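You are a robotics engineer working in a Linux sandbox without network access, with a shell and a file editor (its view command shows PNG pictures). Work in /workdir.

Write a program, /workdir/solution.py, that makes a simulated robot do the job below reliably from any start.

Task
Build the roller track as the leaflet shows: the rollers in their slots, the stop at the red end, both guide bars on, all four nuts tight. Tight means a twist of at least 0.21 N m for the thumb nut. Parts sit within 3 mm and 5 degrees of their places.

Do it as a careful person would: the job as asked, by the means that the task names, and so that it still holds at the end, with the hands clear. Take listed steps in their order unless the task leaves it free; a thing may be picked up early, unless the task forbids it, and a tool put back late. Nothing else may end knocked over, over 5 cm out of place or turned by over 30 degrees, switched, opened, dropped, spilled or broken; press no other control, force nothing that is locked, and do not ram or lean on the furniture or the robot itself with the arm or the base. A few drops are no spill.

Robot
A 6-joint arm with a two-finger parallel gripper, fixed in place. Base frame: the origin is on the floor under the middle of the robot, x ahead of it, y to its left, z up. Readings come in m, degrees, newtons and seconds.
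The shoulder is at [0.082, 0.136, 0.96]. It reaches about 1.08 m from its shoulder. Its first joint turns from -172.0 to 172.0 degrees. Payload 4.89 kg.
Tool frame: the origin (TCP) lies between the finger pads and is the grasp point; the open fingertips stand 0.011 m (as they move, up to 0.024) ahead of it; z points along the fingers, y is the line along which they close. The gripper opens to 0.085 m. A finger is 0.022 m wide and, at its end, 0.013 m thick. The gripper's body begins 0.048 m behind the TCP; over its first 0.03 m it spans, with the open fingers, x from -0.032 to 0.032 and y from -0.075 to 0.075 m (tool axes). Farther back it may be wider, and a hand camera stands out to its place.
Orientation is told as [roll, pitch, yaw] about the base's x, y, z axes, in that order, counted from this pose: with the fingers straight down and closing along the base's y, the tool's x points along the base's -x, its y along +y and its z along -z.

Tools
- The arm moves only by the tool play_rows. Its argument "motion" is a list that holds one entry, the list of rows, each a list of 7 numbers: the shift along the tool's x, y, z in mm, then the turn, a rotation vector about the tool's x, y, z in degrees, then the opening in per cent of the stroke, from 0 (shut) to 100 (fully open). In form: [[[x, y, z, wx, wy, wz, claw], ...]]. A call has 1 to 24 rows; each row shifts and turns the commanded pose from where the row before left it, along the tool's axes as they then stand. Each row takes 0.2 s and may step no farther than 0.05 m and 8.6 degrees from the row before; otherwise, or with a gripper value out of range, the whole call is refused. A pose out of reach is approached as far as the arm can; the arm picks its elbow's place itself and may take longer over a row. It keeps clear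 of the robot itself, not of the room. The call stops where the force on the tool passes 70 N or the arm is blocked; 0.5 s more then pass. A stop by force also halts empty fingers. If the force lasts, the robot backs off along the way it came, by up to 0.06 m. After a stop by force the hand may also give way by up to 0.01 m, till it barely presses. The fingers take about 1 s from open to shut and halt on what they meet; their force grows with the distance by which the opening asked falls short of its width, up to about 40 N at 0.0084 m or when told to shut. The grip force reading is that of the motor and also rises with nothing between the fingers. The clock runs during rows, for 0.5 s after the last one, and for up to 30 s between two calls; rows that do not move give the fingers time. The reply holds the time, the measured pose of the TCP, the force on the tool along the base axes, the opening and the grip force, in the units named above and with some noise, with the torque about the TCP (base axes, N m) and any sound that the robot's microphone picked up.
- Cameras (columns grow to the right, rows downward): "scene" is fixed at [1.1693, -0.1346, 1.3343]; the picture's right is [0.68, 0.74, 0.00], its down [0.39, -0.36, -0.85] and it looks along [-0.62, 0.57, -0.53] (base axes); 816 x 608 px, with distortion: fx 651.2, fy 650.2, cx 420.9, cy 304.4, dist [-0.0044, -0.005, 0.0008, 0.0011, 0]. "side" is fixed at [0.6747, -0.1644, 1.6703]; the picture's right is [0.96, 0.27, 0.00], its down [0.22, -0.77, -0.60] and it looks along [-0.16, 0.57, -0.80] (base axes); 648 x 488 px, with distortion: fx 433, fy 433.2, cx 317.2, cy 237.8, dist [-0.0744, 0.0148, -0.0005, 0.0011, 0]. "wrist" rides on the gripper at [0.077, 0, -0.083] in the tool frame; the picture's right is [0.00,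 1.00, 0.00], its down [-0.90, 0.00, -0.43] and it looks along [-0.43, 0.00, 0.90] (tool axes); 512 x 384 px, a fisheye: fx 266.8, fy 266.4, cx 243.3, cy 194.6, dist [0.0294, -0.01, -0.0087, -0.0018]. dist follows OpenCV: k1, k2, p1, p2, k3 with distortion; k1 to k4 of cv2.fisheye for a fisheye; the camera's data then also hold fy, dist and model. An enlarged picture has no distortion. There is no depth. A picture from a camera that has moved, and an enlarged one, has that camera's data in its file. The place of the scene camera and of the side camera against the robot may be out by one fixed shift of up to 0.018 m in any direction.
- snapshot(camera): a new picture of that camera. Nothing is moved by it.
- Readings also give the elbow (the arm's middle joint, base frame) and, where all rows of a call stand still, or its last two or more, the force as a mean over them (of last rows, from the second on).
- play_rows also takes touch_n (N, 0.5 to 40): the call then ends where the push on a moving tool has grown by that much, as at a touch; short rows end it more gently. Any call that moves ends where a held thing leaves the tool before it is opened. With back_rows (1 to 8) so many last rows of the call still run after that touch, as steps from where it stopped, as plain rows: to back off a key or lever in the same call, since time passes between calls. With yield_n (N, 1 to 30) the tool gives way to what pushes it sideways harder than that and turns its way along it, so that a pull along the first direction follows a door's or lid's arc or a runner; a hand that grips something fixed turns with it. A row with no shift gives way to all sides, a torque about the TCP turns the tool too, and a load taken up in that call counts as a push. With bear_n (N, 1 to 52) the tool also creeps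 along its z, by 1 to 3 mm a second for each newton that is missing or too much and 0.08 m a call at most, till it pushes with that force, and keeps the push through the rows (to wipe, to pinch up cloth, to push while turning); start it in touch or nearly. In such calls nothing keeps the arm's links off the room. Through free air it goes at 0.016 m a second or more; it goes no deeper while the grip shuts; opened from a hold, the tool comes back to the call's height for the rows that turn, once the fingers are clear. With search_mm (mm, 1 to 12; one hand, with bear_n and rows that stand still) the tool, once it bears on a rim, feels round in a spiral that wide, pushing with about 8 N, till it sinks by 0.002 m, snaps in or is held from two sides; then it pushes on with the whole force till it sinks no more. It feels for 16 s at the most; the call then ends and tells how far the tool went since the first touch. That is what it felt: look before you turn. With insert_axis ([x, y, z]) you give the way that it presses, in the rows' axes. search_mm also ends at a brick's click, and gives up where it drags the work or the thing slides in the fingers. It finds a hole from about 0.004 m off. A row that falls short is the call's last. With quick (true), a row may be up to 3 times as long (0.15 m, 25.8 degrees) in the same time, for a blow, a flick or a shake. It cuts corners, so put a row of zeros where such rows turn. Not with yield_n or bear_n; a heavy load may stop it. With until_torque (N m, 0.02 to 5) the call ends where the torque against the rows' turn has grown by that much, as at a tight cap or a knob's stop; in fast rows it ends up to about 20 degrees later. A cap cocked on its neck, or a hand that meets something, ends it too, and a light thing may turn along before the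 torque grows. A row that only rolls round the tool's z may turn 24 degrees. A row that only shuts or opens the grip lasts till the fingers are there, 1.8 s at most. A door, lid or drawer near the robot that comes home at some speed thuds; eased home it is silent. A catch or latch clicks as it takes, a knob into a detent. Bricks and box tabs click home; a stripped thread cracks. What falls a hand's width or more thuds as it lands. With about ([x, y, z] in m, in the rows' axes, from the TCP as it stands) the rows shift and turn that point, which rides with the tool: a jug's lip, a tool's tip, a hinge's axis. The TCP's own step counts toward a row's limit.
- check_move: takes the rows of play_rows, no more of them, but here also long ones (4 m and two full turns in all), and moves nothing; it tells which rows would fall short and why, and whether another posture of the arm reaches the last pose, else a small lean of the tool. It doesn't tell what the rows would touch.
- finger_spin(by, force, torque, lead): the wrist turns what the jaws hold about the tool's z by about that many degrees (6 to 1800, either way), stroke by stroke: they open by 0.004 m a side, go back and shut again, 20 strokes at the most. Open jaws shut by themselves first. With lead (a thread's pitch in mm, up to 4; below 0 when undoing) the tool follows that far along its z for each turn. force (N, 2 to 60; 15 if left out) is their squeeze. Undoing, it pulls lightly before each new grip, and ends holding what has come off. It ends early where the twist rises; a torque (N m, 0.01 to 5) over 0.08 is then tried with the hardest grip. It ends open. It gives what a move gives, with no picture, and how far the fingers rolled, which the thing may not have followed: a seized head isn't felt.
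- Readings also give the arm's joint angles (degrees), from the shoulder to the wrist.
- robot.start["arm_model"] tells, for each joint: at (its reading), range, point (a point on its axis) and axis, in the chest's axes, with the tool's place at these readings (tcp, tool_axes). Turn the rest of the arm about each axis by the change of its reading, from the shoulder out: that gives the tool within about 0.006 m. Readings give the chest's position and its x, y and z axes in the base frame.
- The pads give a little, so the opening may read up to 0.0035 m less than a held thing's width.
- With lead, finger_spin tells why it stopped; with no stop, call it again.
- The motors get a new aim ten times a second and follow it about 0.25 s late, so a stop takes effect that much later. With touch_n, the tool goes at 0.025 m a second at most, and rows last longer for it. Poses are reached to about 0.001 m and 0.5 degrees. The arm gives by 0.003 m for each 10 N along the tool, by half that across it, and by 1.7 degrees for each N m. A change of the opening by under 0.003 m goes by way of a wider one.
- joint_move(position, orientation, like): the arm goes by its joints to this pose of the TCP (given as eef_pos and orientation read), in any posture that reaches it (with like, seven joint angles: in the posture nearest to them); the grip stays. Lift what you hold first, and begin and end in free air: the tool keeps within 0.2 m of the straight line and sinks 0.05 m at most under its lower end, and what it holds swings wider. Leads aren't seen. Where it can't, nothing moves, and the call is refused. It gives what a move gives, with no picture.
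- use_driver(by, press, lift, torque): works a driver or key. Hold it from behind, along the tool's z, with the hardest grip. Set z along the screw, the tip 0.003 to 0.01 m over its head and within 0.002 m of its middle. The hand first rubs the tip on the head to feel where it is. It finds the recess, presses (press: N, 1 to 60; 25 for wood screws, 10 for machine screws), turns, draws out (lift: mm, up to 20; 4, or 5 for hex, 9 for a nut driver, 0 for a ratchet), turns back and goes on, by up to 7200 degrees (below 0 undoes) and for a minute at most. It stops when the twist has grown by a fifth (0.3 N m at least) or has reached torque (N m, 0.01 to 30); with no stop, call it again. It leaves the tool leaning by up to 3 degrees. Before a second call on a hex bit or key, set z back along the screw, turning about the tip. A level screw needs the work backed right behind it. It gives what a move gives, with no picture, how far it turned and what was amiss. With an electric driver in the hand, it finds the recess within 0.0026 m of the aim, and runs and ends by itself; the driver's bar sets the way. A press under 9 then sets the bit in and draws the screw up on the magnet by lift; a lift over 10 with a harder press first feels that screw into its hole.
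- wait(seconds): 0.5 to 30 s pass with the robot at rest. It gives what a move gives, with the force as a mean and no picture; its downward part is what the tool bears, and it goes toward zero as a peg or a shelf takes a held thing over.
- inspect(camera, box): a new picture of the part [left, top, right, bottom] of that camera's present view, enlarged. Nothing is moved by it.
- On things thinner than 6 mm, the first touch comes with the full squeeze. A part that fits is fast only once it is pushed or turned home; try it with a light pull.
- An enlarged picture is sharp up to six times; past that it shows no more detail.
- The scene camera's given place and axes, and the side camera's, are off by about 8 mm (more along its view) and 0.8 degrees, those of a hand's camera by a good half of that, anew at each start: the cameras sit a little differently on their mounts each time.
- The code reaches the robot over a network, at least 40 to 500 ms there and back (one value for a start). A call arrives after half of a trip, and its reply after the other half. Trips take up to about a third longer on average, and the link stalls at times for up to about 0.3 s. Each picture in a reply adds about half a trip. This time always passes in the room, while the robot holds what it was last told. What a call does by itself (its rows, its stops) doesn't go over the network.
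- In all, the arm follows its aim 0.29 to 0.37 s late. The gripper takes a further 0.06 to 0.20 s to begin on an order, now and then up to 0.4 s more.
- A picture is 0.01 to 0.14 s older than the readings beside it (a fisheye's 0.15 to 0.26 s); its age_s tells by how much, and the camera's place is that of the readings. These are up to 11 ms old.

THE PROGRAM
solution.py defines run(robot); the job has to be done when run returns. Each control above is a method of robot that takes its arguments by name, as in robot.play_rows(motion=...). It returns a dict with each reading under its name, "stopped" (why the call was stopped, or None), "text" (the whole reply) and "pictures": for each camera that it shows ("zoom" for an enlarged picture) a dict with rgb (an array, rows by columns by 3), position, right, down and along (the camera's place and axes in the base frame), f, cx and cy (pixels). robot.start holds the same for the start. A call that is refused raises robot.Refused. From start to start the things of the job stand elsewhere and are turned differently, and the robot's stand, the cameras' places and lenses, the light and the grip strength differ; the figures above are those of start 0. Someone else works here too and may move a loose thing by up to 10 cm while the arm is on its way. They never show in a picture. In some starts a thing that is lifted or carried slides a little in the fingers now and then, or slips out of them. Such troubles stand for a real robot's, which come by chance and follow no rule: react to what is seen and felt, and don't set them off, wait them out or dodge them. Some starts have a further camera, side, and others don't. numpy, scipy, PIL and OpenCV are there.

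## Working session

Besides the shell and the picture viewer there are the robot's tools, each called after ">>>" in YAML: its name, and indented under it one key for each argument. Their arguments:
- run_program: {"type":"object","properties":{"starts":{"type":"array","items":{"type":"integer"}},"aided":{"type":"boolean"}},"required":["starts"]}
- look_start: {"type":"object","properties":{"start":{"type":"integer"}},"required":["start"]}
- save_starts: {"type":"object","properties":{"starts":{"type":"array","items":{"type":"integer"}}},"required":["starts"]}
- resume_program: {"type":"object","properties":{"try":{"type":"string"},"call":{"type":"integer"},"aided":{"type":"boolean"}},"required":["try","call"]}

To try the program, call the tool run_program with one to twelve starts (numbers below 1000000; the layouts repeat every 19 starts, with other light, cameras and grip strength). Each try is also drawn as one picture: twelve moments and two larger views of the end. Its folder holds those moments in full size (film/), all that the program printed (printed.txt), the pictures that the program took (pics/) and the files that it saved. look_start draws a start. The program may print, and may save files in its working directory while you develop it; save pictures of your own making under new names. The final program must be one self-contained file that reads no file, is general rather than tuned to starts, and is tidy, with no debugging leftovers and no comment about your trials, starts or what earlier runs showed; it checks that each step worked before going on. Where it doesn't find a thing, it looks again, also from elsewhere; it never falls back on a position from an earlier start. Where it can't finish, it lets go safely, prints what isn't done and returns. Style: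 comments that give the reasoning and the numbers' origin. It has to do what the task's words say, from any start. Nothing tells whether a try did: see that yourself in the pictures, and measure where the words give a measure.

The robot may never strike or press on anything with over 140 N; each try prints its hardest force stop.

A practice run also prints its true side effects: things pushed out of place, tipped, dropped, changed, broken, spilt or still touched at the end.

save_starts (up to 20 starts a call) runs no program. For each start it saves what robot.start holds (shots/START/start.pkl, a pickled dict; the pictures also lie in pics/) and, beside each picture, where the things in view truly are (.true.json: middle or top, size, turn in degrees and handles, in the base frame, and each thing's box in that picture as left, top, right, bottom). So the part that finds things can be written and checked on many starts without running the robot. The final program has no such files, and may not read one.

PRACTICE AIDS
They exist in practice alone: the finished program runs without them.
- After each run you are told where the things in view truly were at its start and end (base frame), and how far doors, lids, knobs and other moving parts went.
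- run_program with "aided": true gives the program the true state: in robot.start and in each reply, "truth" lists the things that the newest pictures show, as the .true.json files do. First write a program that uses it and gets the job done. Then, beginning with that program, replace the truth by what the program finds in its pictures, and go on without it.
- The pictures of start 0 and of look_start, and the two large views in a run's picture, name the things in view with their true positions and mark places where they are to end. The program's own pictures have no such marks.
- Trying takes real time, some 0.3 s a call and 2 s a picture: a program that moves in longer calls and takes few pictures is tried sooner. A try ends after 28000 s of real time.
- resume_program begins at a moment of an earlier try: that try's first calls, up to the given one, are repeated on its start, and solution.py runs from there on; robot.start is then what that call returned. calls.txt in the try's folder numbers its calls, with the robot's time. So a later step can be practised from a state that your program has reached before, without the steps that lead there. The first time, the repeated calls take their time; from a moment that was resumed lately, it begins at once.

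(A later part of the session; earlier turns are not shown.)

```bash
cd /workdir && cat src/00_head.py src/20_arm.py src/25_parts.py
```

```text
"""Builds the roller track: eight rollers, the end stop, two guide bars, four thumb nuts.

The wrist camera is first calibrated on the track's frame, which also gives the frame's place.
Each part is then found, looked at again just before the grasp, measured once more in the
hand, set in by touch, and checked in a picture. Lengths are in m, angles in degrees.
"""
import itertools
from contextlib import suppress
from dataclasses import dataclass
from functools import cached_property

import cv2
import numpy as np
from scipy import ndimage
from scipy.optimize import least_squares
from scipy.spatial.transform import Rotation

MM = 0.001
UP = np.array([0.0, 0.0, 1.0])
BENCH_HEIGHT = 0.74  # a standard bench; only the first guess of the calibration

# The frame, measured in close pictures. Its axes: origin on the bench under its middle,
# x toward the red end, z up.
SLOT_X = np.arange(-4, 5) * 45 * MM  # eight roller slots, then the stop's
SLOT_FLOOR = 32 * MM
RAIL_Y, RAIL_HALF_WIDTH, RAIL_HALF_LENGTH, RAIL_TOP = 91 * MM, 11 * MM, 200 * MM, 45 * MM
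RAIL_INNER = RAIL_Y - RAIL_HALF_WIDTH
STUD_X, STUD_TOP = 157.5 * MM, 74 * MM
AXLE, ROLLER_TOP, STOP_TOP, BAR_TOP = 36 * MM, 48.5 * MM, 74 * MM, 61 * MM  # heights when built in
THREAD_START = 67 * MM  # a nut's foot drops this low on its stud before the thread takes it
CROSS_PIECES = [(-170 * MM, 15 * MM, 5.5 * MM), (0.0, 15 * MM, 5.5 * MM),  # x, half width, top
                (180 * MM, 12 * MM, SLOT_FLOOR)]  # the last is the red one


class Failure(Exception):
    """The job cannot be finished."""


class Mishap(Exception):
    """A step went wrong, and may be begun again."""


# ---------------------------------------------------------------------------- geometry

def unit(vector):
    return vector / np.maximum(np.linalg.norm(vector, axis=-1, keepdims=True), 1e-12)


def wrap(angle):
    return (angle + 180.0) % 360.0 - 180.0


def turn(axis, angle):
    return Rotation.from_rotvec(np.asarray(axis, float) * angle, degrees=True).as_matrix()


def heading(vector):
    return np.degrees(np.arctan2(vector[1], vector[0]))


def level(angle):
    """The level unit vector with this heading."""
    return turn(UP, angle)[:, 0]


def swing(start, end):
    """The rotation vector of the shortest turn from one direction to another."""
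    axis = np.cross(start, end)
    return unit(axis) * np.degrees(np.arctan2(np.linalg.norm(axis), np.dot(start, end)))


def soften(misses, scale):
    """Misses whose squares grow only slowly beyond scale, so that stray points count little."""
    return np.sign(misses) * scale * np.sqrt(np.log1p((misses / scale) ** 2))


class Pose:
    """A place p and axes R (as columns); it maps its own coordinates to the outer ones."""

    def __init__(self, p, R):
        self.p, self.R = np.array(p, float), np.array(R, float)

    def __call__(self, points):
        return np.asarray(points, float) @ self.R.T + self.p

    def __matmul__(self, other):
        return Pose(self(other.p), self.R @ other.R)

    def inverse(self):
        return Pose(-self.R.T @ self.p, self.R.T)

    def local(self, points):
        return (np.asarray(points, float) - self.p) @ self.R

    def shifted(self, shift):
        return Pose(self.p + shift, self.R)

    def raised(self, height):
        return self.shifted(height * UP)

    def nudged(self, step):
        """Shifted (mm) and turned (degrees) along its own axes."""
        return self @ Pose(np.asarray(step[:3]) * MM, turn(step[3:], 1.0))


ORIGIN = Pose([0, 0, 0], np.eye(3))
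NOWHERE = np.zeros((0, 3))
FINGERS_DOWN = np.diag([-1.0, 1.0, -1.0])


def tool_axes(yaw, lean=(0.0, 0.0, 0.0)):
    """Fingers down and the camera looking toward yaw, then leaned by a rotation vector."""
    return turn(lean, 1.0) @ turn(UP, yaw) @ FINGERS_DOWN


def lean_toward(direction, angle):
    """The lean that swings the fingertips toward this heading."""
    return np.cross(-UP, level(direction)) * angle


def box(xs, ys, zs):
    return np.array(list(itertools.product(xs, ys, zs)), float)


def rounded_box(half, radius):
    corner = np.asarray(half) - radius + radius * unit(box((0, 1), (0, 1), (0, 1))[1:])
    return np.vstack([signs * corner for signs in box((-1, 1), (-1, 1), (-1, 1))])


def cylinder(radius, half_length, axis):
    """Two rings of points; the axis is x (0) or z (2)."""
    rings = [[radius * np.cos(a), radius * np.sin(a), z] for z in (-half_length, half_length)
             for a in np.arange(32) * np.pi / 16]
    return np.roll(rings, 1 if axis == 0 else 0, axis=1)


# ---------------------------------------------------------------------------- the hand

FULL_OPENING = 85.6 * MM
FINGER_HALF_WIDTH, FINGER_THICKNESS = 11 * MM, 13 * MM


def tip_reach(opening):
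    """How far the fingertips stand ahead of the TCP, found by touching the bench."""
    return np.interp(opening / MM, [0, 15, 30, 43, 60, 85], [23.9, 24.2, 23.6, 22.1, 18.8, 10.8]) * MM


def hand_outline(opening):
    """Convex bodies that cover the hand in the wrist camera's picture, in the tool's axes."""
    inner, tip = opening / 2 / MM, tip_reach(opening) / MM
    finger = box((-11.5, 11.5), (inner - 0.3, inner + 15), (tip - 38, tip + 1))
    knuckle = box((-19, 19), (inner + 4, inner + 34), (tip - 50, tip - 32))
    links = np.vstack([box((-19, 19), (inner + 3, inner + 45), (tip - 45,)), box((-19, 19), (8, 78), (-60,))])
    palm = box((-32, 15), (-40, 40), (-60, -50))
    return [body * [1, side, 1] * MM for body in (finger, knuckle, links) for side in (-1, 1)] + [palm * MM]
# ---------------------------------------------------------------------------- the arm

STROKE = 72  # of a quick turn: three rows that roll as far as a row may


def split(R):
    """The yaw and the lean of these tool axes; the inverse of tool_axes."""
    lean = swing(-UP, R[:, 2])
    return heading((turn(lean, -1.0) @ R @ FINGERS_DOWN)[:, 0]), lean


class Arm:
    """Straight moves of the tool, the grip, and pictures of the wrist camera."""

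    def __init__(self, robot):
        self.robot, self.claw = robot, 100.0
        self._note(robot.start)
        self.rim = View(robot.start["pictures"]["wrist"])  # the lens, for aiming enlargements
        self.lens = self.pose.inverse() @ self.rim.stated
        self.mount = ORIGIN  # the camera's true pose within its stated one, once calibrated
        self.tint = np.ones(3)
        # The links' lengths, from the joints' axes in the robot's own model.
        model = robot.start["arm_model"]
        points, axes = np.array(model["point"]), np.array(model["axis"])
        self.shoulder = points[0] + robot.start["chest position"]
        self.sideways = (model["tcp"] - points[0]) @ axes[1]
        in_plane = points - np.outer(points @ axes[1], axes[1])
        self.span = sum(np.linalg.norm(in_plane[i] - in_plane[j]) for i, j in ((1, 3), (3, 4)))
        self.wrist_link = np.linalg.norm(np.cross(points[6] - points[5], axes[6]))
        self.hand_length = (model["tcp"] - points[5]) @ axes[6]

    def _note(self, reply):
        self.reply, self.width = reply, reply["grip_width"]
        if "passed its limit" in (reply.get("stopped") or ""):  # DEV
            import traceback  # DEV
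            log("FORCE", [f.name for f in traceback.extract_stack()[-6:]], reply["time_s"])  # DEV
        self.force = np.array(reply.get("mean force", reply["contact_force"]), float)
        turned = Rotation.from_euler("xyz", reply["orientation"], degrees=True).as_matrix()
        self.pose = Pose(reply["eef_pos"], turned @ FINGERS_DOWN)
        return reply

    def posture(self, pose):
        """The first and the last joint's angle at this pose, and the reach left to spare."""
        wrist = pose([0, 0, -self.hand_length]) - self.shoulder
        radius = max(np.hypot(*wrist[:2]), 2 * self.sideways)
        first = heading(wrist) - np.degrees(np.arcsin(self.sideways / radius))
        link = unit(np.cross(pose.R[:, 2], level(first + 90)))
        inner = wrist - self.sideways * level(first + 90) - self.wrist_link * link
        last = -heading(pose.R.T @ -link)
        return first, last, self.span - np.linalg.norm(inner)

    def reaches(self, pose):
        """A nearly straight arm moves poorly, so 8 mm of the reach stay unused."""
        _, last, spare = self.posture(pose)
        return spare > 8 * MM and abs(last) < 168

    def within_reach(self, pose):
        """The pose, drawn toward the shoulder as far as the arm needs it."""
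        inward = -level(heading(pose.p - self.shoulder))
        for _ in range(3):
            pose = pose.shifted(inward * max(0.0, 10 * MM - self.posture(pose)[2]))
        return pose

    def play(self, steps, **options):
        """Plays steps (mm, degrees) with the present grip; gives why it stopped, or None."""
        rows = [[*map(float, step), float(self.claw)] for step in steps]
        for start in range(0, len(rows), 24):
            if self._note(self.robot.play_rows(motion=[rows[start:start + 24]], **options))["stopped"]:
                break
        return self.reply["stopped"]

    def steps(self, targets, stride):
        """Steps through the targets, turning the way that keeps the last joint in its range."""
        steps, start = [], self.pose
        for target in targets:
            (yaw, lean), (end_yaw, end_lean) = split(start.R), split(target.R)
            (first, last, _), (end_first, end_last, _) = self.posture(start), self.posture(target)
            by_joints = (end_first - first) - (end_last - last)
            spin = by_joints + wrap(end_yaw - yaw - by_joints)
            angle = np.hypot(spin, np.linalg.norm(end_lean - lean))
            count = int(np.ceil(max(np.linalg.norm(target.p - start.p) / stride, angle / 8, 1e-9)))
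            here = start
            for share in np.arange(1, count + 1) / count:
                there = Pose(start.p + share * (target.p - start.p),
                             tool_axes(yaw + share * spin, lean + share * (end_lean - lean)))
                step = here.inverse() @ there
                steps.append([*step.p / MM, *Rotation.from_matrix(step.R).as_rotvec(degrees=True)])
                here = there
            start = target
        return steps

    def move(self, *targets, stride=45 * MM):
        """Moves through free air, and comes to rest."""
        stopped = self.play(self.steps(targets, stride) + [np.zeros(6)] * 2)
        if stopped or np.linalg.norm(self.pose.p - targets[-1].p) > 15 * MM:
            raise Mishap(stopped or "a move fell short")

    def settle(self, target, tolerance=0.3 * MM):
        """The joints stick by about a millimetre, but the readings are true: correct by them."""
        for _ in range(5):
            miss = target.inverse() @ self.pose
            angle = Rotation.from_matrix(miss.R).magnitude()
            if np.hypot(*miss.p[:2]) < tolerance > abs(miss.p[2]) / 2 and angle * 0.1 < tolerance:
                break
            self.move(target, stride=10 * MM)

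    def back_off(self, distance):
        self.move(self.within_reach(self.pose.nudged([0, 0, -distance / MM, 0, 0, 0])), stride=15 * MM)

    def feel(self, target, force):
        """Moves slowly toward the target until the push grows by force; says if it did."""
        return bool(self.play(self.steps([target], 3 * MM), touch_n=force))

    def grip(self, opening):
        self.claw = float(np.clip(100 * opening / FULL_OPENING, 0, 100))
        return self.play([np.zeros(6)] * 3)

    def search(self, radius):
        """Bears down on the rim of a hole, and feels round for the hole."""
        self.play([np.zeros(6)] * 3, bear_n=6, search_mm=radius / MM, insert_axis=(-UP @ self.pose.R).tolist())

    def spin(self, opening, torque):
        """One quick clockwise stroke: shuts, turns, opens, turns back. Says if the twist stopped it."""
        rest, ahead = [np.zeros(6)] * 2, [np.array([0, 0, 0, 0, 0, STROKE / 3])] * 3
        self.claw = 0.0
        stopped = self.play(rest + ahead + rest, until_torque=torque)
        log("  stroke", stopped and stopped[:60], self.force, self.reply["ft_torque"], self.width / MM, self.reply["time_s"])  # DEV
        self.claw = 100 * opening / FULL_OPENING
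        return self.play(rest + [-step for step in ahead if not stopped]) or stopped

    def turn_until(self, angle, torque):
        """Turns clockwise at 10 degrees a second; says if the twist reached this torque."""
        twist = np.mean([self.robot.wait(seconds=0.5)["ft_torque"][2] for _ in range(4)])  # it is noisy
        stopped = self.play([[0, 0, 0, 0, 0, 2]] * (angle // 2), until_torque=max(0.1, float(torque - twist)))
        return "torque" in (stopped or "")

    def _view(self, picture):
        view = View(picture, self.tint)
        view.camera = view.stated @ self.mount
        view.tool, view.opening = view.stated @ self.lens.inverse(), self.width
        return view

    def picture(self):
        return self._view(self.robot.snapshot(camera="wrist")["pictures"]["wrist"])

    def close_up(self, point, half):
        """An enlarged picture round this point, half so many pixels to each side."""
        pixel = self.rim.project(np.asarray(point), self.pose @ self.lens @ self.mount)
        pixel = np.clip(pixel, half, self.rim.size - half).astype(int)
        area = [int(edge) for edge in (*(pixel - half), *(pixel + half))]
        return self._view(self.robot.inspect(camera="wrist", box=area)["pictures"]["zoom"])

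    def vantage(self, point, height, yaw, slant=10.0, lean=0.0):
        """The tool pose whose camera sees the point from this height, slant degrees ahead."""
        R = tool_axes(yaw, lean_toward(yaw, lean))
        camera = point + height * (UP - np.tan(np.radians(slant)) * level(yaw))
        return Pose(camera - R @ self.lens.p, R)
# ---------------------------------------------------------------------------- the parts

@dataclass(eq=False)
class Kind:
    """A kind of part. Its axes: origin in its middle, x along it, z up."""
    name: str
    colour: str
    body: np.ndarray  # the convex body of that colour
    half: np.ndarray  # half its whole length, width and height
    tips: float  # how high over its middle the fingertips are to grip it
    grips: tuple  # where along it it may be gripped, the best first
    pitch: float  # how far the hand may lean along it,
    roll: float  # and across it
    entry: float = 0.0  # how far above its place it is still clear of the frame


ROLLER = Kind("roller", "blue", cylinder(12.5 * MM, 73 * MM, 0), np.array([98, 12.5, 12.5]) * MM,
              -7 * MM, (0, 20 * MM, 40 * MM, 55 * MM), 30, 16, 25 * MM)
STOP = Kind("end stop", "red", rounded_box((78, 7.9, 21), 1.8) * MM, np.array([98, 8, 21]) * MM,
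            -2 * MM, (0, 20 * MM, 40 * MM), 30, 24, 17 * MM)
# The fingers must come down between two rollers, which lie 45 mm apart.
BAR = Kind("guide bar", "yellow", box((-200, 200), (-10, 10), (-8, 8)) * MM, np.array([200, 10, 8]) * MM,
           -5 * MM, (67.5 * MM, 112.5 * MM), 0, 0, 33 * MM)
< truncated lines 336-386 >
...5 * MM:
                middle += axis * (low + high) / 2
                found.append(Pose([*middle, height], turn(UP, heading(axis))))
            points = points[~best & (np.abs(across) > 0.7 * width)]
    return found


def spots(view, mask, height, least, most):
    """The middles of the mask's patches that have a radius in this range at this height."""
    labels, _ = ndimage.label(mask)
    found = []
    for label, window in enumerate(ndimage.find_objects(labels), 1):
        pixels = np.argwhere(labels[window] == label)[:, ::-1] + [window[1].start, window[0].start]
        points = view.at_height(pixels, height)
        if least < np.linalg.norm(points - points.mean(axis=0), axis=1).max() < most:
            found.append(points.mean(axis=0))
    return found


def rings(view, height):
    """Small brass spots at this height in the middle of a grey disc that stands out dark."""
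    light = view.balanced.mean(axis=2)
    circle = cylinder(1.0, 0, 2)[None, :32]
    found = []
    for middle in spots(view, widened(view.colours["brass"], 1), height, 2 * MM, 11 * MM):
        disc, beyond = (view.project(middle + circle * radius * MM) for radius in (9.5, 24))
        darkest, dark = np.percentile(sample(light, disc), [15, 85])
        if (sample(view.colours["grey"] * 1.0, disc).mean() > 0.85 and darkest > 0.5 * dark
                and np.mean(sample(light, beyond) > 1.15 * dark) > 0.4):
            found.append(middle)
    return found


def match_nut(view, middle):
    """Lays a drawing of a nut in each attitude on the black and the brass near this point.

    Gives for each how well it covers them (mm2, brass counting double), and on which ray.
    """
    step, reach, half = 0.5 * MM, 28, 36  # the drawing's pixel; in pixels, its play and its size
    plane = Pose(middle, turn(swing(UP, unit(view.camera.p - middle)), 1.0))
    xs, ys = np.meshgrid(*[np.arange(-reach - half, reach + half + 1) * step] * 2)
    masks = np.dstack([view.colours["black"], view.colours["brass"]]).astype(np.float32)
    seen = 2 * sample(masks, view.project(plane(np.dstack([xs, ys, 0 * xs])))) - 1
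    scores, rays = [], []
    for attitude in NUT_ATTITUDES:
        axes = plane.R.T @ attitude
        layers = [(COLLAR, (0, 2)), (KNOB, (1, 0)), (NUT.body, (0, 2))]
        drawing = np.zeros((2 * half + 1, 2 * half + 1, 2), np.float32)
        for body, weights in layers if axes[2, 2] > 0 else layers[1::-1]:  # the farthest first
            corners = np.round(body @ axes[:2].T / step + half).astype(np.int32)
            cv2.fillConvexPoly(drawing, cv2.convexHull(corners), weights)
        drawn = drawing.any(axis=2)
        drawing[widened(drawn, 6) & ~widened(drawn, 2)] = (-1, -0.5)  # round it both colours end
        _, best, _, at = cv2.minMaxLoc(cv2.matchTemplate(seen, drawing, cv2.TM_CCORR))
        scores.append(best * (step / MM) ** 2)
        rays.append(unit(plane([*(np.array(at) - reach) * step, 0]) - view.camera.p))
    return np.array(scores), rays


def fallen_nuts(view, height):
    """The brass or black spots at this height on which a drawing of a nut fits."""
    black = ndimage.binary_opening(view.colours["black"], iterations=2)
    found = (spots(view, view.colours["brass"], height, 4 * MM, 14 * MM)
             + spots(view, black, height, 9 * MM, 22 * MM))
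    return [Pose(middle, np.eye(3)) for middle in found if match_nut(view, middle)[0].max() > NUT_MATCH]


def sight(view, kind, height):
    """Rough poses of the parts of this kind in a view, if their middles lie at this height."""
    if kind is NUT:
        return [Pose(top - NUT.half[2] * UP, np.eye(3)) for top in rings(view, height + NUT.half[2])]
    return strips(view, kind.colour, height, 2 * kind.body[:, 0].max(), 2.6 * kind.half[1:].max())


def outline_points(view, kind, pose):
    """Points on the rim of the part's colour near where it should be, to a fraction of a pixel."""
    mask = view.colours[kind.colour]
    labels, _ = ndimage.label(mask)
    touched = np.bincount(labels[view.cover(pose(kind.body))], minlength=1)
    touched[0] = 0
    mask = ndimage.binary_fill_holes(np.isin(labels, np.flatnonzero(touched > 0.1 * touched.max())))
    rim = mask & ~ndimage.binary_erosion(mask, border_value=1) & ~widened(view.hidden, 4)
    rim &= view.cover(pose(kind.body + np.sign(kind.body) * [30 * MM, 10 * MM, 0]))
    pixels = np.argwhere(rim)[:, ::-1].astype(float)
    pixels = pixels[view.inside(pixels, 5)]
    pixels = pixels[::1 + 2 * (len(pixels) // 700)]  # an odd stride takes from both sides
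    if len(pixels) < 20:
        return np.zeros((0, 2))
    # A mask's rim depends on the colours beside it; the steepest change across it does not.
    soft = cv2.GaussianBlur(mask.astype(np.float32), (0, 0), 2.0)
    outward = -unit(sample(np.dstack(np.gradient(soft)[::-1]), pixels[None])[0])
    steps = np.arange(-2.5, 4.1, 0.5)
    profile = sample(view.balanced, pixels[:, None] + outward[:, None] * steps[:, None])
    profile -= 0.8 * profile.mean(axis=2, keepdims=True)  # grey edges near by must not draw it off
    change = np.linalg.norm(np.gradient(profile, axis=1), axis=2)
    weight = np.maximum(change - 0.7 * change.max(axis=1, keepdims=True), 0) + 1e-6
    return pixels + outward * (weight @ steps / weight.sum(axis=1))[:, None]


def hull_misses(corners, rays):
    """How far (mm) rays pass outside a convex body; all in the camera's axes."""
    flat = corners[:, :2] / np.maximum(corners[:, 2:], 5 * MM)
    ring = corners[cv2.convexHull(flat.astype(np.float32), returnPoints=False)[:, 0]]
    normals = unit(np.cross(np.roll(ring, -1, axis=0), ring))  # of the planes through the rim
    return np.max(rays @ normals.T, axis=1) * np.linalg.norm(corners.mean(axis=0)) / MM


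def outline_misses(view, flat, kind, pose):
    """How far (mm) the rays through the flattened points pass outside the part's colour."""
    rays = unit(np.column_stack([flat, np.ones(len(flat))]))
    if kind is ROLLER:  # its blue ends at the black caps, on the side that faces the camera
        eye, rays = pose.local(view.camera.p), rays @ view.camera.R.T @ pose.R
        half, radius = kind.body.max(axis=0)[:2]
        slant = np.linalg.norm(rays[:, 1:], axis=1)
        nearest = -(rays[:, 1:] @ eye[1:]) / slant ** 2
        aside = np.linalg.norm(eye[1:] + nearest[:, None] * rays[:, 1:], axis=1)
        met = nearest - np.sqrt(np.maximum(radius ** 2 - aside ** 2, (0.3 * radius) ** 2)) / slant
        return np.maximum(aside - radius, (np.abs(eye[0] + met * rays[:, 0]) - half) * slant) / MM
    # A box's side may lie in deep shade, and then the rim of its top is what shows.
    whole, top = (hull_misses(view.camera.local(pose(body)), rays)
                  for body in (kind.body, kind.body[kind.body[:, 2] > 0]))
    return np.where(np.abs(top) < np.abs(whole), top, whole)


def fit_part(kind, views, guess, spread):
    """The pose whose outline lies best on the part's in all the views, and its mean miss (mm).

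    spread says how far (mm, degrees) the part may be from the guess along its own axes.
    Where no pose fits, it gives None for the pose.
    """
    def misses(step, scale):
        pose = guess.nudged(step[:6])
        # A view's points share their errors, so each view counts as about ten measurements.
        found = [soften(outline_misses(view, flat, kind, pose) - step[6], scale) * np.sqrt(10 / len(flat))
                 for view, flat in outlines]
        return np.concatenate(found + [0.2 * step / spread])

    outlines = [(view, view.flatten(outline_points(view, kind, guess))) for view in views]
    if min(len(flat) for _, flat in outlines) < 20:
        return None, np.inf
    spread = np.array([*spread, 0.15])  # blur makes the whole outline a little fat or thin
    # Only the ends tell the place along the part, and only from near by: try a range first.
    slides = [np.array([x, 0, 0, 0, 0, 0, 0.0]) for x in np.linspace(-2, 2, 17) * spread[0]]
    fits = []
    for step in sorted(slides, key=lambda step: np.sum(misses(step, 3.0)[:-7] ** 2))[:2]:
        for scale in (3.0, 1.0, 0.4):
            result = least_squares(misses, step, args=(scale,), max_nfev=25, x_scale=spread)
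            step = result.x
        fits.append((result.cost, len(fits), step))
    pose, misfit = guess.nudged(min(fits)[2][:6]), 0.0
    for view, flat in outlines:
        place = view.cover(pose(kind.body)) & ~view.hidden
        miss = np.abs(outline_misses(view, flat, kind, pose))
        if place.sum() < 100 or view.colours[kind.colour][place].mean() < 0.6 or np.median(miss) > 1.5:
            return None, np.inf
        misfit += np.minimum(miss, 2.0).mean() / len(outlines)
    return pose, misfit


def find_rim(view, face, span, radius, marked):
    """Lays a circle on the rim of what is marked, within a span (x, y) of the middle of a face.

    Gives its shift along the face, and how much more is marked just inside it than outside.
    """
    step = 0.15 * MM
    half, play = int((radius + 2 * MM) / step), (np.array(span) / step).astype(int)
    xs, ys = np.meshgrid(*[np.arange(-count, count + 1) * step for count in play + half])
    marks = marked(sample(view.balanced, view.project(face(np.dstack([xs, ys, 0 * xs])))))
    beyond = np.hypot(*np.mgrid[-half:half + 1, -half:half + 1]) * step - radius
    inner, outer = (-1.2 * MM < beyond) & (beyond < 0), (0 <= beyond) & (beyond < 2 * MM)
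    pattern = (inner / inner.sum() - outer / outer.sum()).astype(np.float32)
    _, contrast, _, at = cv2.minMaxLoc(cv2.matchTemplate(np.clip(marks, 0, 1), pattern, cv2.TM_CCORR))
    return (np.array(at) - play) * step, contrast


def slide_to_hole(view, bar):
    """The bar slid along itself so that a hole lies where this view shows one, or None.

    Its ends are too far apart for one close picture, and the holes are what has to fit.
    """
    def paler(colour):  # than the bar's top; so are the hole's wall and what shows through it
        yellow = colour[..., 1] - colour[..., 2]
        return (0.9 - yellow / max(np.median(yellow), 1.0)) / 0.3

    face = bar @ Pose([np.sign(bar.local(view.camera.p)[0]) * STUD_X, 0, BAR.half[2]], np.eye(3))
    shift, contrast = find_rim(view, face, (26 * MM, 1.5 * MM), 4 * MM, paler)
    log("  hole", shift / MM, contrast)  # DEV
    return bar.shifted(shift[0] * bar.R[:, 0]) if contrast > 0.4 else None


def slide_to_ring(view, nut):
    """The nut slid across itself so that its brass ring lies where this view shows it, or None."""
    def brassy(colour):
        return np.log((colour[..., 0] + 6) / (colour[..., 2] + 6)) / 0.4

    # The bore shows more or less of its brass wall, so only the ring's outer rim is matched.
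    face = nut @ Pose(NUT.half[2] * UP, np.eye(3))
    shift, contrast = find_rim(view, face, (10 * MM, 10 * MM), 4.5 * MM, brassy)
    nut = Pose(nut([*shift, 0]), nut.R)
    top = view.project(nut(NUT.body * [2, 2, 1]))[None]  # the yellow of a bar is not ringed in grey
    log("ring", contrast, float(sample(view.colours["grey"] * 1.0, top).mean()))  # DEV
    return nut if contrast > 0.3 and sample(view.colours["grey"] * 1.0, top).mean() > 0.5 else None


def measure(kind, views, guess, spread):
    """The pose of a part that is known to lie near the guess, or None."""
    if kind is NUT:
        return slide_to_ring(views[-1], guess) if upright(guess) else guess
    part, _ = fit_part(kind, views, guess, spread)
    return slide_to_hole(views[-1], part) if kind is BAR and part is not None else part


def on_ray(view, pose, height):
    """The level pose at this height that shows at the same spot of the view."""
    return Pose(view.at_height(view.project(pose.p), height), turn(UP, heading(pose.R[:, 0])))


def crossing(views, rays, lowest):
    """Where the rays of two views meet; a point that is nearly as low as it can be is put there."""
    eye = views[0].camera.p
    distance = np.linalg.lstsq(np.column_stack([rays[0], -rays[1]]), views[1].camera.p - eye, rcond=None)[0][0]
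    if eye[2] + distance * rays[0][2] < lowest + 3.5 * MM:
        distance = (lowest - eye[2]) / rays[0][2]
    return eye + distance * rays[0]


def study_nut(views, rough, bench):
    """The pose of a nut from two views, or None. Where it stands upright, its ring tells it best."""
    trials = [[match_nut(view, on_ray(views[0], rough, bench + height).p) for view in views]
              for height in (0.01, 0.035, 0.06)]
    (scores, first), (others, second) = max(trials, key=lambda trial: np.max(trial[0][0] + trial[1][0]))
    scores = (scores + others) / 2
    best = 0 if scores[0] > 0.85 * scores.max() else np.argmax(scores)
    log("  nut", int(best), int(scores[0]), int(scores[1:].max()), int(np.argmax(scores[1:]) + 1))  # DEV
    attitude = NUT_ATTITUDES[best]
    depth = -np.min(np.vstack([KNOB, COLLAR]) @ attitude[2])
    nut = Pose(crossing(views, [first[best], second[best]], bench + depth), attitude)
    if best:
        return nut if scores[best] > NUT_MATCH else None
    seen = [slide_to_ring(view, nut) for view in views]
    if None in seen:
        return None
    rays = [unit(nut(NUT.half[2] * UP) - view.camera.p) for view, nut in zip(views, seen)]
    return Pose(crossing(views, rays, bench + 2 * depth) - depth * UP, attitude)


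def study(kind, views, rough, bench):
    """How a loose part lies, from two views: its kind as it lies, and its pose or None.

    It is tried upright and on its side, on the bench and on top of other things.
    """
    if kind is NUT:
        return kind, study_nut(views, rough, bench)
    found, best, least = kind, None, 1.0
    for rise, lying in itertools.product((8 * MM * (kind is ROLLER), 0.025, 0.045), (kind, TIPPED.get(kind))):
        if lying is not None and least > 0.35:  # the outline is no sharper than that
            guess = on_ray(views[0], rough, bench + lying.half[2] + rise)
            part, misfit = fit_part(lying, views, guess, [8, 5, 8, 0.01 if kind is ROLLER else 1, 4, 5])
            log("  trial", lying is kind, rise, misfit)  # DEV
            if misfit < least:
                found, best, least = lying, part, misfit
    if best is not None and best.p[2] < bench + found.half[2] + 2.5 * MM:
        best = on_ray(views[0], best, bench + found.half[2])
    return found, best


def squared(kind, held):
    """A part's pose in the tool's axes once the flat pads have centred and straightened it."""
    side = np.array([0.0, np.sign(held.R[1, 1]), 0.0])
    R = held.R if kind is NUT else turn(swing(held.R[:, 1], side), 1.0) @ held.R
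    return Pose(held.p * [1, 0, 1], R)


def apart(kind, one, other):
    """How far two sightings are apart; a long part may be seen only in part."""
    along, across, _ = np.abs(one.local(other.p))
    return np.hypot(max(0.0, along - 0.5 * kind.half[0] * (kind is BAR)), across)


def same_part(kind, one, other):
    along, across, _ = np.abs(one.local(other.p))
    return along < 1.2 * kind.half[0] and across < 1.6 * kind.half[1:].max()
```

```bash
cd /workdir && cat src/55_pick.py
```

```text
# ---------------------------------------------------------------------------- picking up

class Picker(Explorer):
    """Picks up loose parts, and sets them down again."""

    def plan(self, kind, part, obstacles, wood=NOWHERE, roomy=1 * MM):
        """The plainest grasp that the arm reaches with room round the hand, or None.

        The wood may be lower than it seems, so it is only shunned as far as that is easy.
        """
        best, least = None, np.inf
        for grasp in grasps(kind, part, self.frame.p[2]):
            if grasp.cost >= least:
                break
            if self.arm.reaches(grasp.tool) and self.arm.reaches(grasp.tool.nudged([0, 0, -55, 0, 0, 0])):
                gap, to_wood = (clearance(grasp.tool.local(points), grasp.opening) for points in (obstacles, wood))
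                turned = Rotation.from_matrix(self.arm.pose.R.T @ grasp.tool.R).magnitude()
                cost = grasp.cost + max(0.0, 5 - gap / MM) + np.clip(1 - to_wood / MM, 0, 11) + 0.3 * turned
                cost += max(0.0, 2 - self.arm.posture(grasp.tool)[2] / 0.02)
                if gap > roomy and cost < least:
                    best, least = grasp, cost
        return best

    def locate(self, kind, rough):
        """Goes over a part; gives its kind as it lies, its pose and a picture, or None."""
        arm = self.arm
        for _ in range(3):
            grasp = self.plan(kind, rough, self.obstacles(kind, rough), roomy=-1.0)
            if grasp is None:
                return None
            self.travel(self.aloft(grasp.tool))
            arm.grip(60 * MM)
            view = arm.picture()
            seen = self.sightings(view, kind)
            if not any(same_part(kind, pose, rough) for pose in seen):
                seen = self.sightings(view, kind, closely=True)
            found = min(seen, key=lambda pose: apart(kind, pose, rough), default=None)
            if found is None or apart(kind, found, rough) > 0.13:  # it may be 0.1 m from where it was
                return None
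            if kind is BAR and same_part(kind, found, rough):  # one end is out of the picture
                found = found.shifted(found.local(rough.p)[0] * found.R[:, 0])
            rough, moved = found, apart(kind, found, rough) > 25 * MM
            if moved:
                continue
            # A second picture tells its height. There is most room over the frame, but from there
            # the rails hide what lies close beside them.
            beside = np.abs(self.frame.local(found.p)[:2]) - [RAIL_HALF_LENGTH, RAIL_Y + RAIL_HALF_WIDTH]
            side = np.sign(arm.pose.local(self.frame.p)[1]) * (-1 if 0 < beside.max() < 45 * MM else 1)
            arm.move(arm.within_reach(arm.pose.nudged([0, 70 * side, 0, 0, 0, 0])))
            lying, part = study(kind, [view, arm.picture()], found, self.frame.p[2])
            log("locate", kind.name, lying is kind, show(self.frame.inverse() @ found), show(part and self.frame.inverse() @ part))  # DEV
            if part is None or any(np.linalg.norm(part.p - place.p) < 8 * MM for _, place in self.built):
                return None
            return lying, lying is BAR and slide_to_hole(view, part) or part, view
        return None

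    def pick(self, kind, part, view):
        """Picks up a part, or makes room round it; says if the hand holds it."""
        arm, obstacles, wood = self.arm, self.obstacles(kind, part, view), self.woodwork(part, view)
        grasp = self.plan(kind, part, obstacles, wood)
        if grasp is None:
            self.drag(kind, part, obstacles, wood)
            return False
        # It may have been moved meanwhile, and a near picture is more exact.
        arm.grip(grasp.opening)
        self.travel(grasp.tool.nudged([0, 0, -55, 0, 0, 0]))
        near = measure(kind, [view, self.close_up(kind, part)], part, [3, 3, 0.5, 0.01, 0.5, 3])
        log("near", show(near and self.frame.inverse() @ near), "grasp", show(part.inverse() @ grasp.tool), grasp.opening / MM)  # DEV
        if near is None or apart(kind, near, part) > 6 * MM:
            return False
        tool = near @ part.inverse() @ grasp.tool
        if self.take(kind, tool, grasp.opening):
            self.load = Load(kind, squared(kind, arm.pose.inverse() @ near), near)
            # A part weighs a few newtons; what resists far more is not loose, or has slipped out.
            if not arm.feel(arm.pose.nudged([0, 0, -6, 0, 0, 0]), 15):
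                arm.back_off(50 * MM)
                log("lifted", show(self.load.held), arm.width / MM, arm.reply["finger_force"], arm.force)  # DEV
                return True
            log("STUCK", arm.reply["stopped"], arm.force)  # DEV
        self.load = None
        arm.grip(grasp.opening)
        arm.move(tool.nudged([0, 0, -55, 0, 0, 0]), stride=15 * MM)
        return False

    def fetch(self, kind, place):
        """Gets a part of this kind into the hand, the right way up."""
        for rough in self.candidates(kind, place):
            for _ in range(8):
                located = self.locate(kind, rough)
                if located is None:
                    break
                lying, rough, view = located
                if not self.pick(lying, rough, view):
                    continue
                self.loose[kind] = [pose for pose in self.loose[kind] if not same_part(kind, pose, rough)]
                # Only on the bench is a nut sure to have stood level.
                on_bench = rough.p[2] < self.frame.p[2] + kind.half[2] + MM
                if lying is kind and (kind is not NUT or upright(rough) and on_bench):
                    return
                if lying is TIPPED[STOP]:
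                    self.take_by_top()
                rough = self.set_down()
        raise Failure(f"no loose {kind.name} was found that could be picked up")

    def close_up(self, kind, part):
        return self.arm.close_up(part([0, 0, kind.half[2]]), 45) if kind is NUT else \
            self.arm.close_up(self.arm.pose([0.02, 0, 0.05]), 180)

    def take(self, kind, tool, opening):
        """Lowers the fingers round a part and shuts them; says if they hold it."""
        arm = self.arm
        arm.settle(tool.nudged([0, 0, -35, 0, 0, 0]), 0.6 * MM)
        touched = arm.feel(tool, 4)
        short = -tool.local(arm.pose.p)[2]
        log("take: miss", tool.local(arm.pose.p) / MM, arm.force, arm.reply["stopped"] and "touched")  # DEV
        if short > 3.5 * MM:
            sides = box((-5 * MM, 5 * MM), (-1, 1), (tip_reach(opening),))
            sides[:, 1] *= (opening + FINGER_THICKNESS) / 2
            self.bumps = np.vstack([self.bumps, arm.pose(sides)])
            return False
        arm.settle(tool.nudged([0, 0, -max(0.0, short / MM + 0.5) * touched, 0, 0, 0]), 0.6 * MM)
        arm.grip(0.0)
        if not self.holds(kind):  # DEV
            log("empty", arm.width / MM)  # DEV
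        return self.holds(kind)

    def holds(self, kind):
        """The pads give, so the opening reads up to 3.5 mm less than the part is wide."""
        return -5.5 * MM < self.arm.width - 2 * kind.half[1] < 2 * MM

    def tool_for(self, place):
        """The tool pose that puts the held part in its place, the way round that has most room."""
        kind, held = self.load.kind, self.load.held
        obstacles = self.obstacles(kind, place)

        def cost(tool):
            gap = clearance(tool.local(obstacles), 2 * kind.half[1] + 6 * MM)
            turned = Rotation.from_matrix(self.arm.pose.R.T @ tool.R).magnitude()
            return turned * kind.half[0] / 0.05 - min(gap / MM, 3) + 99 * (not self.arm.reaches(tool))

        return min((place.nudged([0, 0, 0, 0, 0, yaw]) @ held.inverse()
                    for yaw in range(0, 360, 15 if kind is NUT else 180)), key=cost)

    def measure_load(self):
        """Measures the held part anew, since it may have slid."""
        kind, held = self.load.kind, self.load.held
        if not self.holds(kind):
            raise Mishap("it has left the fingers")
        view = self.close_up(kind, self.arm.pose @ held)
        part = measure(kind, [view], view.tool @ held, [4, 0.5, 2, 0.01 if kind is ROLLER else 0.5, 6, 0.5])
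        log("in hand", show(part and view.tool.inverse() @ part), self.arm.width / MM)  # DEV
        if kind is NUT and (part is None or np.linalg.norm(view.tool.local(part.p) - held.p) > 1.6 * MM):
            raise Mishap("it has slid, and its ring does not tell which way")
        if part is not None:  # across themselves the flat pads hold it truer than a picture tells
            self.load.held = (view.tool.inverse() @ part if kind is NUT
                              else squared(kind, view.tool.inverse() @ part))

    def release(self):
        self.arm.grip(2 * self.load.kind.half[1] + 6 * MM)
        self.load = None
        self.arm.back_off(60 * MM)

    def landing(self):
        """The nearest bare spot to set the load down, else where it lay: its pose, and the tool's."""
        kind, held, origin = self.load.kind, self.load.held, self.load.origin
        body, attitudes = kind.body, [np.eye(3)]
        if kind is NUT:
            body = np.vstack([KNOB, COLLAR])
            attitudes = [FINGERS_DOWN @ turn((0, 1, 0), righting_pitch(held.R[:, 2])[0]) @ held.R]
        elif kind is TIPPED[BAR]:  # past the 39 degrees at which it tips over
            attitudes = [turn((1, 0, 0), roll) for roll in (-48, 48)]
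        margin = np.outer(kind.half[:2] + [8 * MM, 20 * MM], (-1, 1))  # for the fingers
        footprint, fixtures = grid(*margin, 0, 6 * MM), self.fixtures()
        spots = self.frame(grid((-0.4, 0.4), (0.14, 0.3), 0, 15 * MM))
        for spot in sorted(spots, key=lambda spot: np.linalg.norm(spot - self.arm.pose.p)):
            for yaw, attitude in itertools.product((0, 180, 90, 270), attitudes):
                rest = Pose(spot, self.frame.R @ turn(UP, yaw))
                part = Pose(spot, rest.R @ attitude)
                tool = part.raised(spot[2] - part(body)[:, 2].min()) @ held.inverse()
                vacated = np.all(np.abs(origin.local(rest(footprint))) < kind.half + 8 * MM, axis=1)
                if (np.all(vacated | shown_as("bare", rest(footprint), self.views)) and self.arm.reaches(tool)
                        and clearance(tool.local(fixtures), 2 * kind.half[1] + 10 * MM) > 15 * MM):
                    return rest.raised(kind.half[2]), tool
        return origin, origin @ held.inverse()

    def set_down(self):
        """Lays the load on the bench so that it comes to rest upright; gives where."""
        rest, tool = self.landing()
        log("SET DOWN", show(self.frame.inverse() @ rest), show(self.frame.inverse() @ tool))  # DEV
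        self.travel(tool.raised(0.02))
        self.arm.feel(tool.raised(-0.01), 3)
        self.arm.move(self.arm.pose.raised(2 * MM))  # the lower finger sinks as it opens
        self.release()
        return rest

    def top_side(self):
        """On which side (y) the flat stop in the hand has its top; its tabs are on the other.

        Its end is held over a roller, whose blue shows beside the tab.
        """
        held = self.load.held
        tool = self.tool_for(self.place(0, 0, RAIL_TOP + 25 * MM, 0))
        end = np.sign(held.R[0, 0]) * 88 * MM  # the middle of the tab under the camera
        eye, tab = self.frame.local([(tool @ self.arm.lens).p, (tool @ held)([end, 0, 0])])
        behind = tab[0] + (tab[0] - eye[0]) * (tab[2] - AXLE) / (eye[2] - tab[2])
        self.travel(tool.shifted(min(SLOT_X[:8] - behind, key=abs) * self.frame.R[:, 0]))
        self.measure_load()
        view = self.close_up(STOP, None)
        tabs = [grid((end - 4 * MM, end + 4 * MM), (y - 3 * MM, y + 3 * MM), 0, MM) for y in (-0.015, 0.015)]
        blue = [shown_as("blue", (view.tool @ self.load.held)(tab), [view]).mean() for tab in tabs]
        log("tabs", blue)  # DEV
        if abs(blue[1] - blue[0]) < 0.4:
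            raise Mishap("its tabs do not show")
        return np.sign(blue[1] - blue[0])

    def take_by_top(self):
        """Changes the hold on the flat stop to one from its top edge, so that it can be stood up.

        On the bench no finger gets under it. So it is laid aslant on the rollers with one end out
        over the front rail, and that end is taken with the hand nearly level.
        """
        arm, top, origin = self.arm, self.top_side(), self.load.origin
        flat = self.place(60 * MM, -70 * MM, ROLLER_TOP + STOP.half[1], -45)  # two rollers' ends bear it
        tool = flat.nudged([0, 0, 0, 0, 0, 180 * (top > 0)]) @ self.load.held.inverse()
        self.travel(tool.raised(0.02))
        arm.settle(tool.raised(0.01))
        arm.feel(tool.raised(-2 * MM), 2)
        self.release()
        # The fingers slope by 15 degrees to keep the knuckles off the bench. As they shut they
        # lift the stop's top edge to that slope, which puts their tips 5 mm over its middle.
        opening, R = 46 * MM, tool_axes(heading(flat.R[:, 0]), lean_toward(heading(flat.R[:, 1]), 75))
        tool = Pose(flat([62 * MM, 0, 5 * MM]) - tip_reach(2 * STOP.half[1]) * R[:, 2], R)
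        ready = tool.nudged([0, 0, -45, 0, 0, 0])
        high = Pose(self.frame([0.1, -0.04, 0.17]), tool_axes(heading(flat.R[:, 0])))
        arm.grip(opening)
        self.travel(high)
        try:
            arm.move(ready.raised(0.09), ready, stride=25 * MM)
            if self.take(STOP, tool, opening):
                origin = origin.raised(STOP.half[2] - STOP.half[1])
                self.load = Load(STOP, Pose([62 * MM, 0, tip_reach(arm.width)], FINGERS_DOWN), origin)
            else:
                arm.grip(opening)
                arm.back_off(45 * MM)
        finally:  # no other move may begin with the hand level
            arm.move(arm.pose.raised(0.08), high, stride=25 * MM)
        if self.load is None:
            raise Mishap("it could not be taken by its top")

    def drag(self, kind, part, obstacles, wood):
        """Slides a part that has no room for the fingers into the open, by pressing on its top."""
        arm, top = self.arm, top_of(kind, part)
        ways = [level(heading(part.R[:, 1]) + angle) for angle in range(0, 360, 30 if kind is NUT else 180)]
        tall = obstacles[obstacles[:, 2] > top[:, 2].max() + 10 * MM]
        for distance, way in itertools.product(np.arange(10, 61, 5) * MM, ways):
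            # The pads give before the part follows; a roller soon rolls out from under them.
            shift = way * (18 * MM if kind is ROLLER else distance + 8 * MM)
            gaps = np.abs(part.shifted(shift).local(tall)[:, :2]) - kind.half[:2]
            grasp = self.plan(kind, part.shifted(way * distance), np.vstack([obstacles, wood]), roomy=4 * MM)
            if grasp is None or gaps.max(axis=1).min(initial=1.0) < 5 * MM:
                continue
            # The shut fingers are narrowest along the tool's x.
            for aside, yaw in itertools.product((0, 4 * MM, 8 * MM), (0, 180)):
                tool = Pose([*part.p[:2], top[:, 2].max() + tip_reach(0.0)] + aside * way,
                            tool_axes(heading(way) + yaw))
                if arm.reaches(tool.raised(0.03)) and clearance(tool.local(obstacles), 0.0) > 2 * MM:
                    arm.grip(0.0)
                    self.travel(tool.raised(0.05))
                    arm.settle(tool.raised(0.035), 0.6 * MM)
                    if arm.feel(tool.raised(-9 * MM), 3):
                        arm.play(arm.steps([arm.pose.shifted(shift)], 4 * MM), bear_n=8)
                    log("drag", shift @ self.frame.R / MM, (arm.pose.p - tool.p) @ self.frame.R / MM, arm.force, arm.reply["text"][:300])  # DEV
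                    arm.move(arm.pose.raised(0.05), stride=15 * MM)
                    return
```

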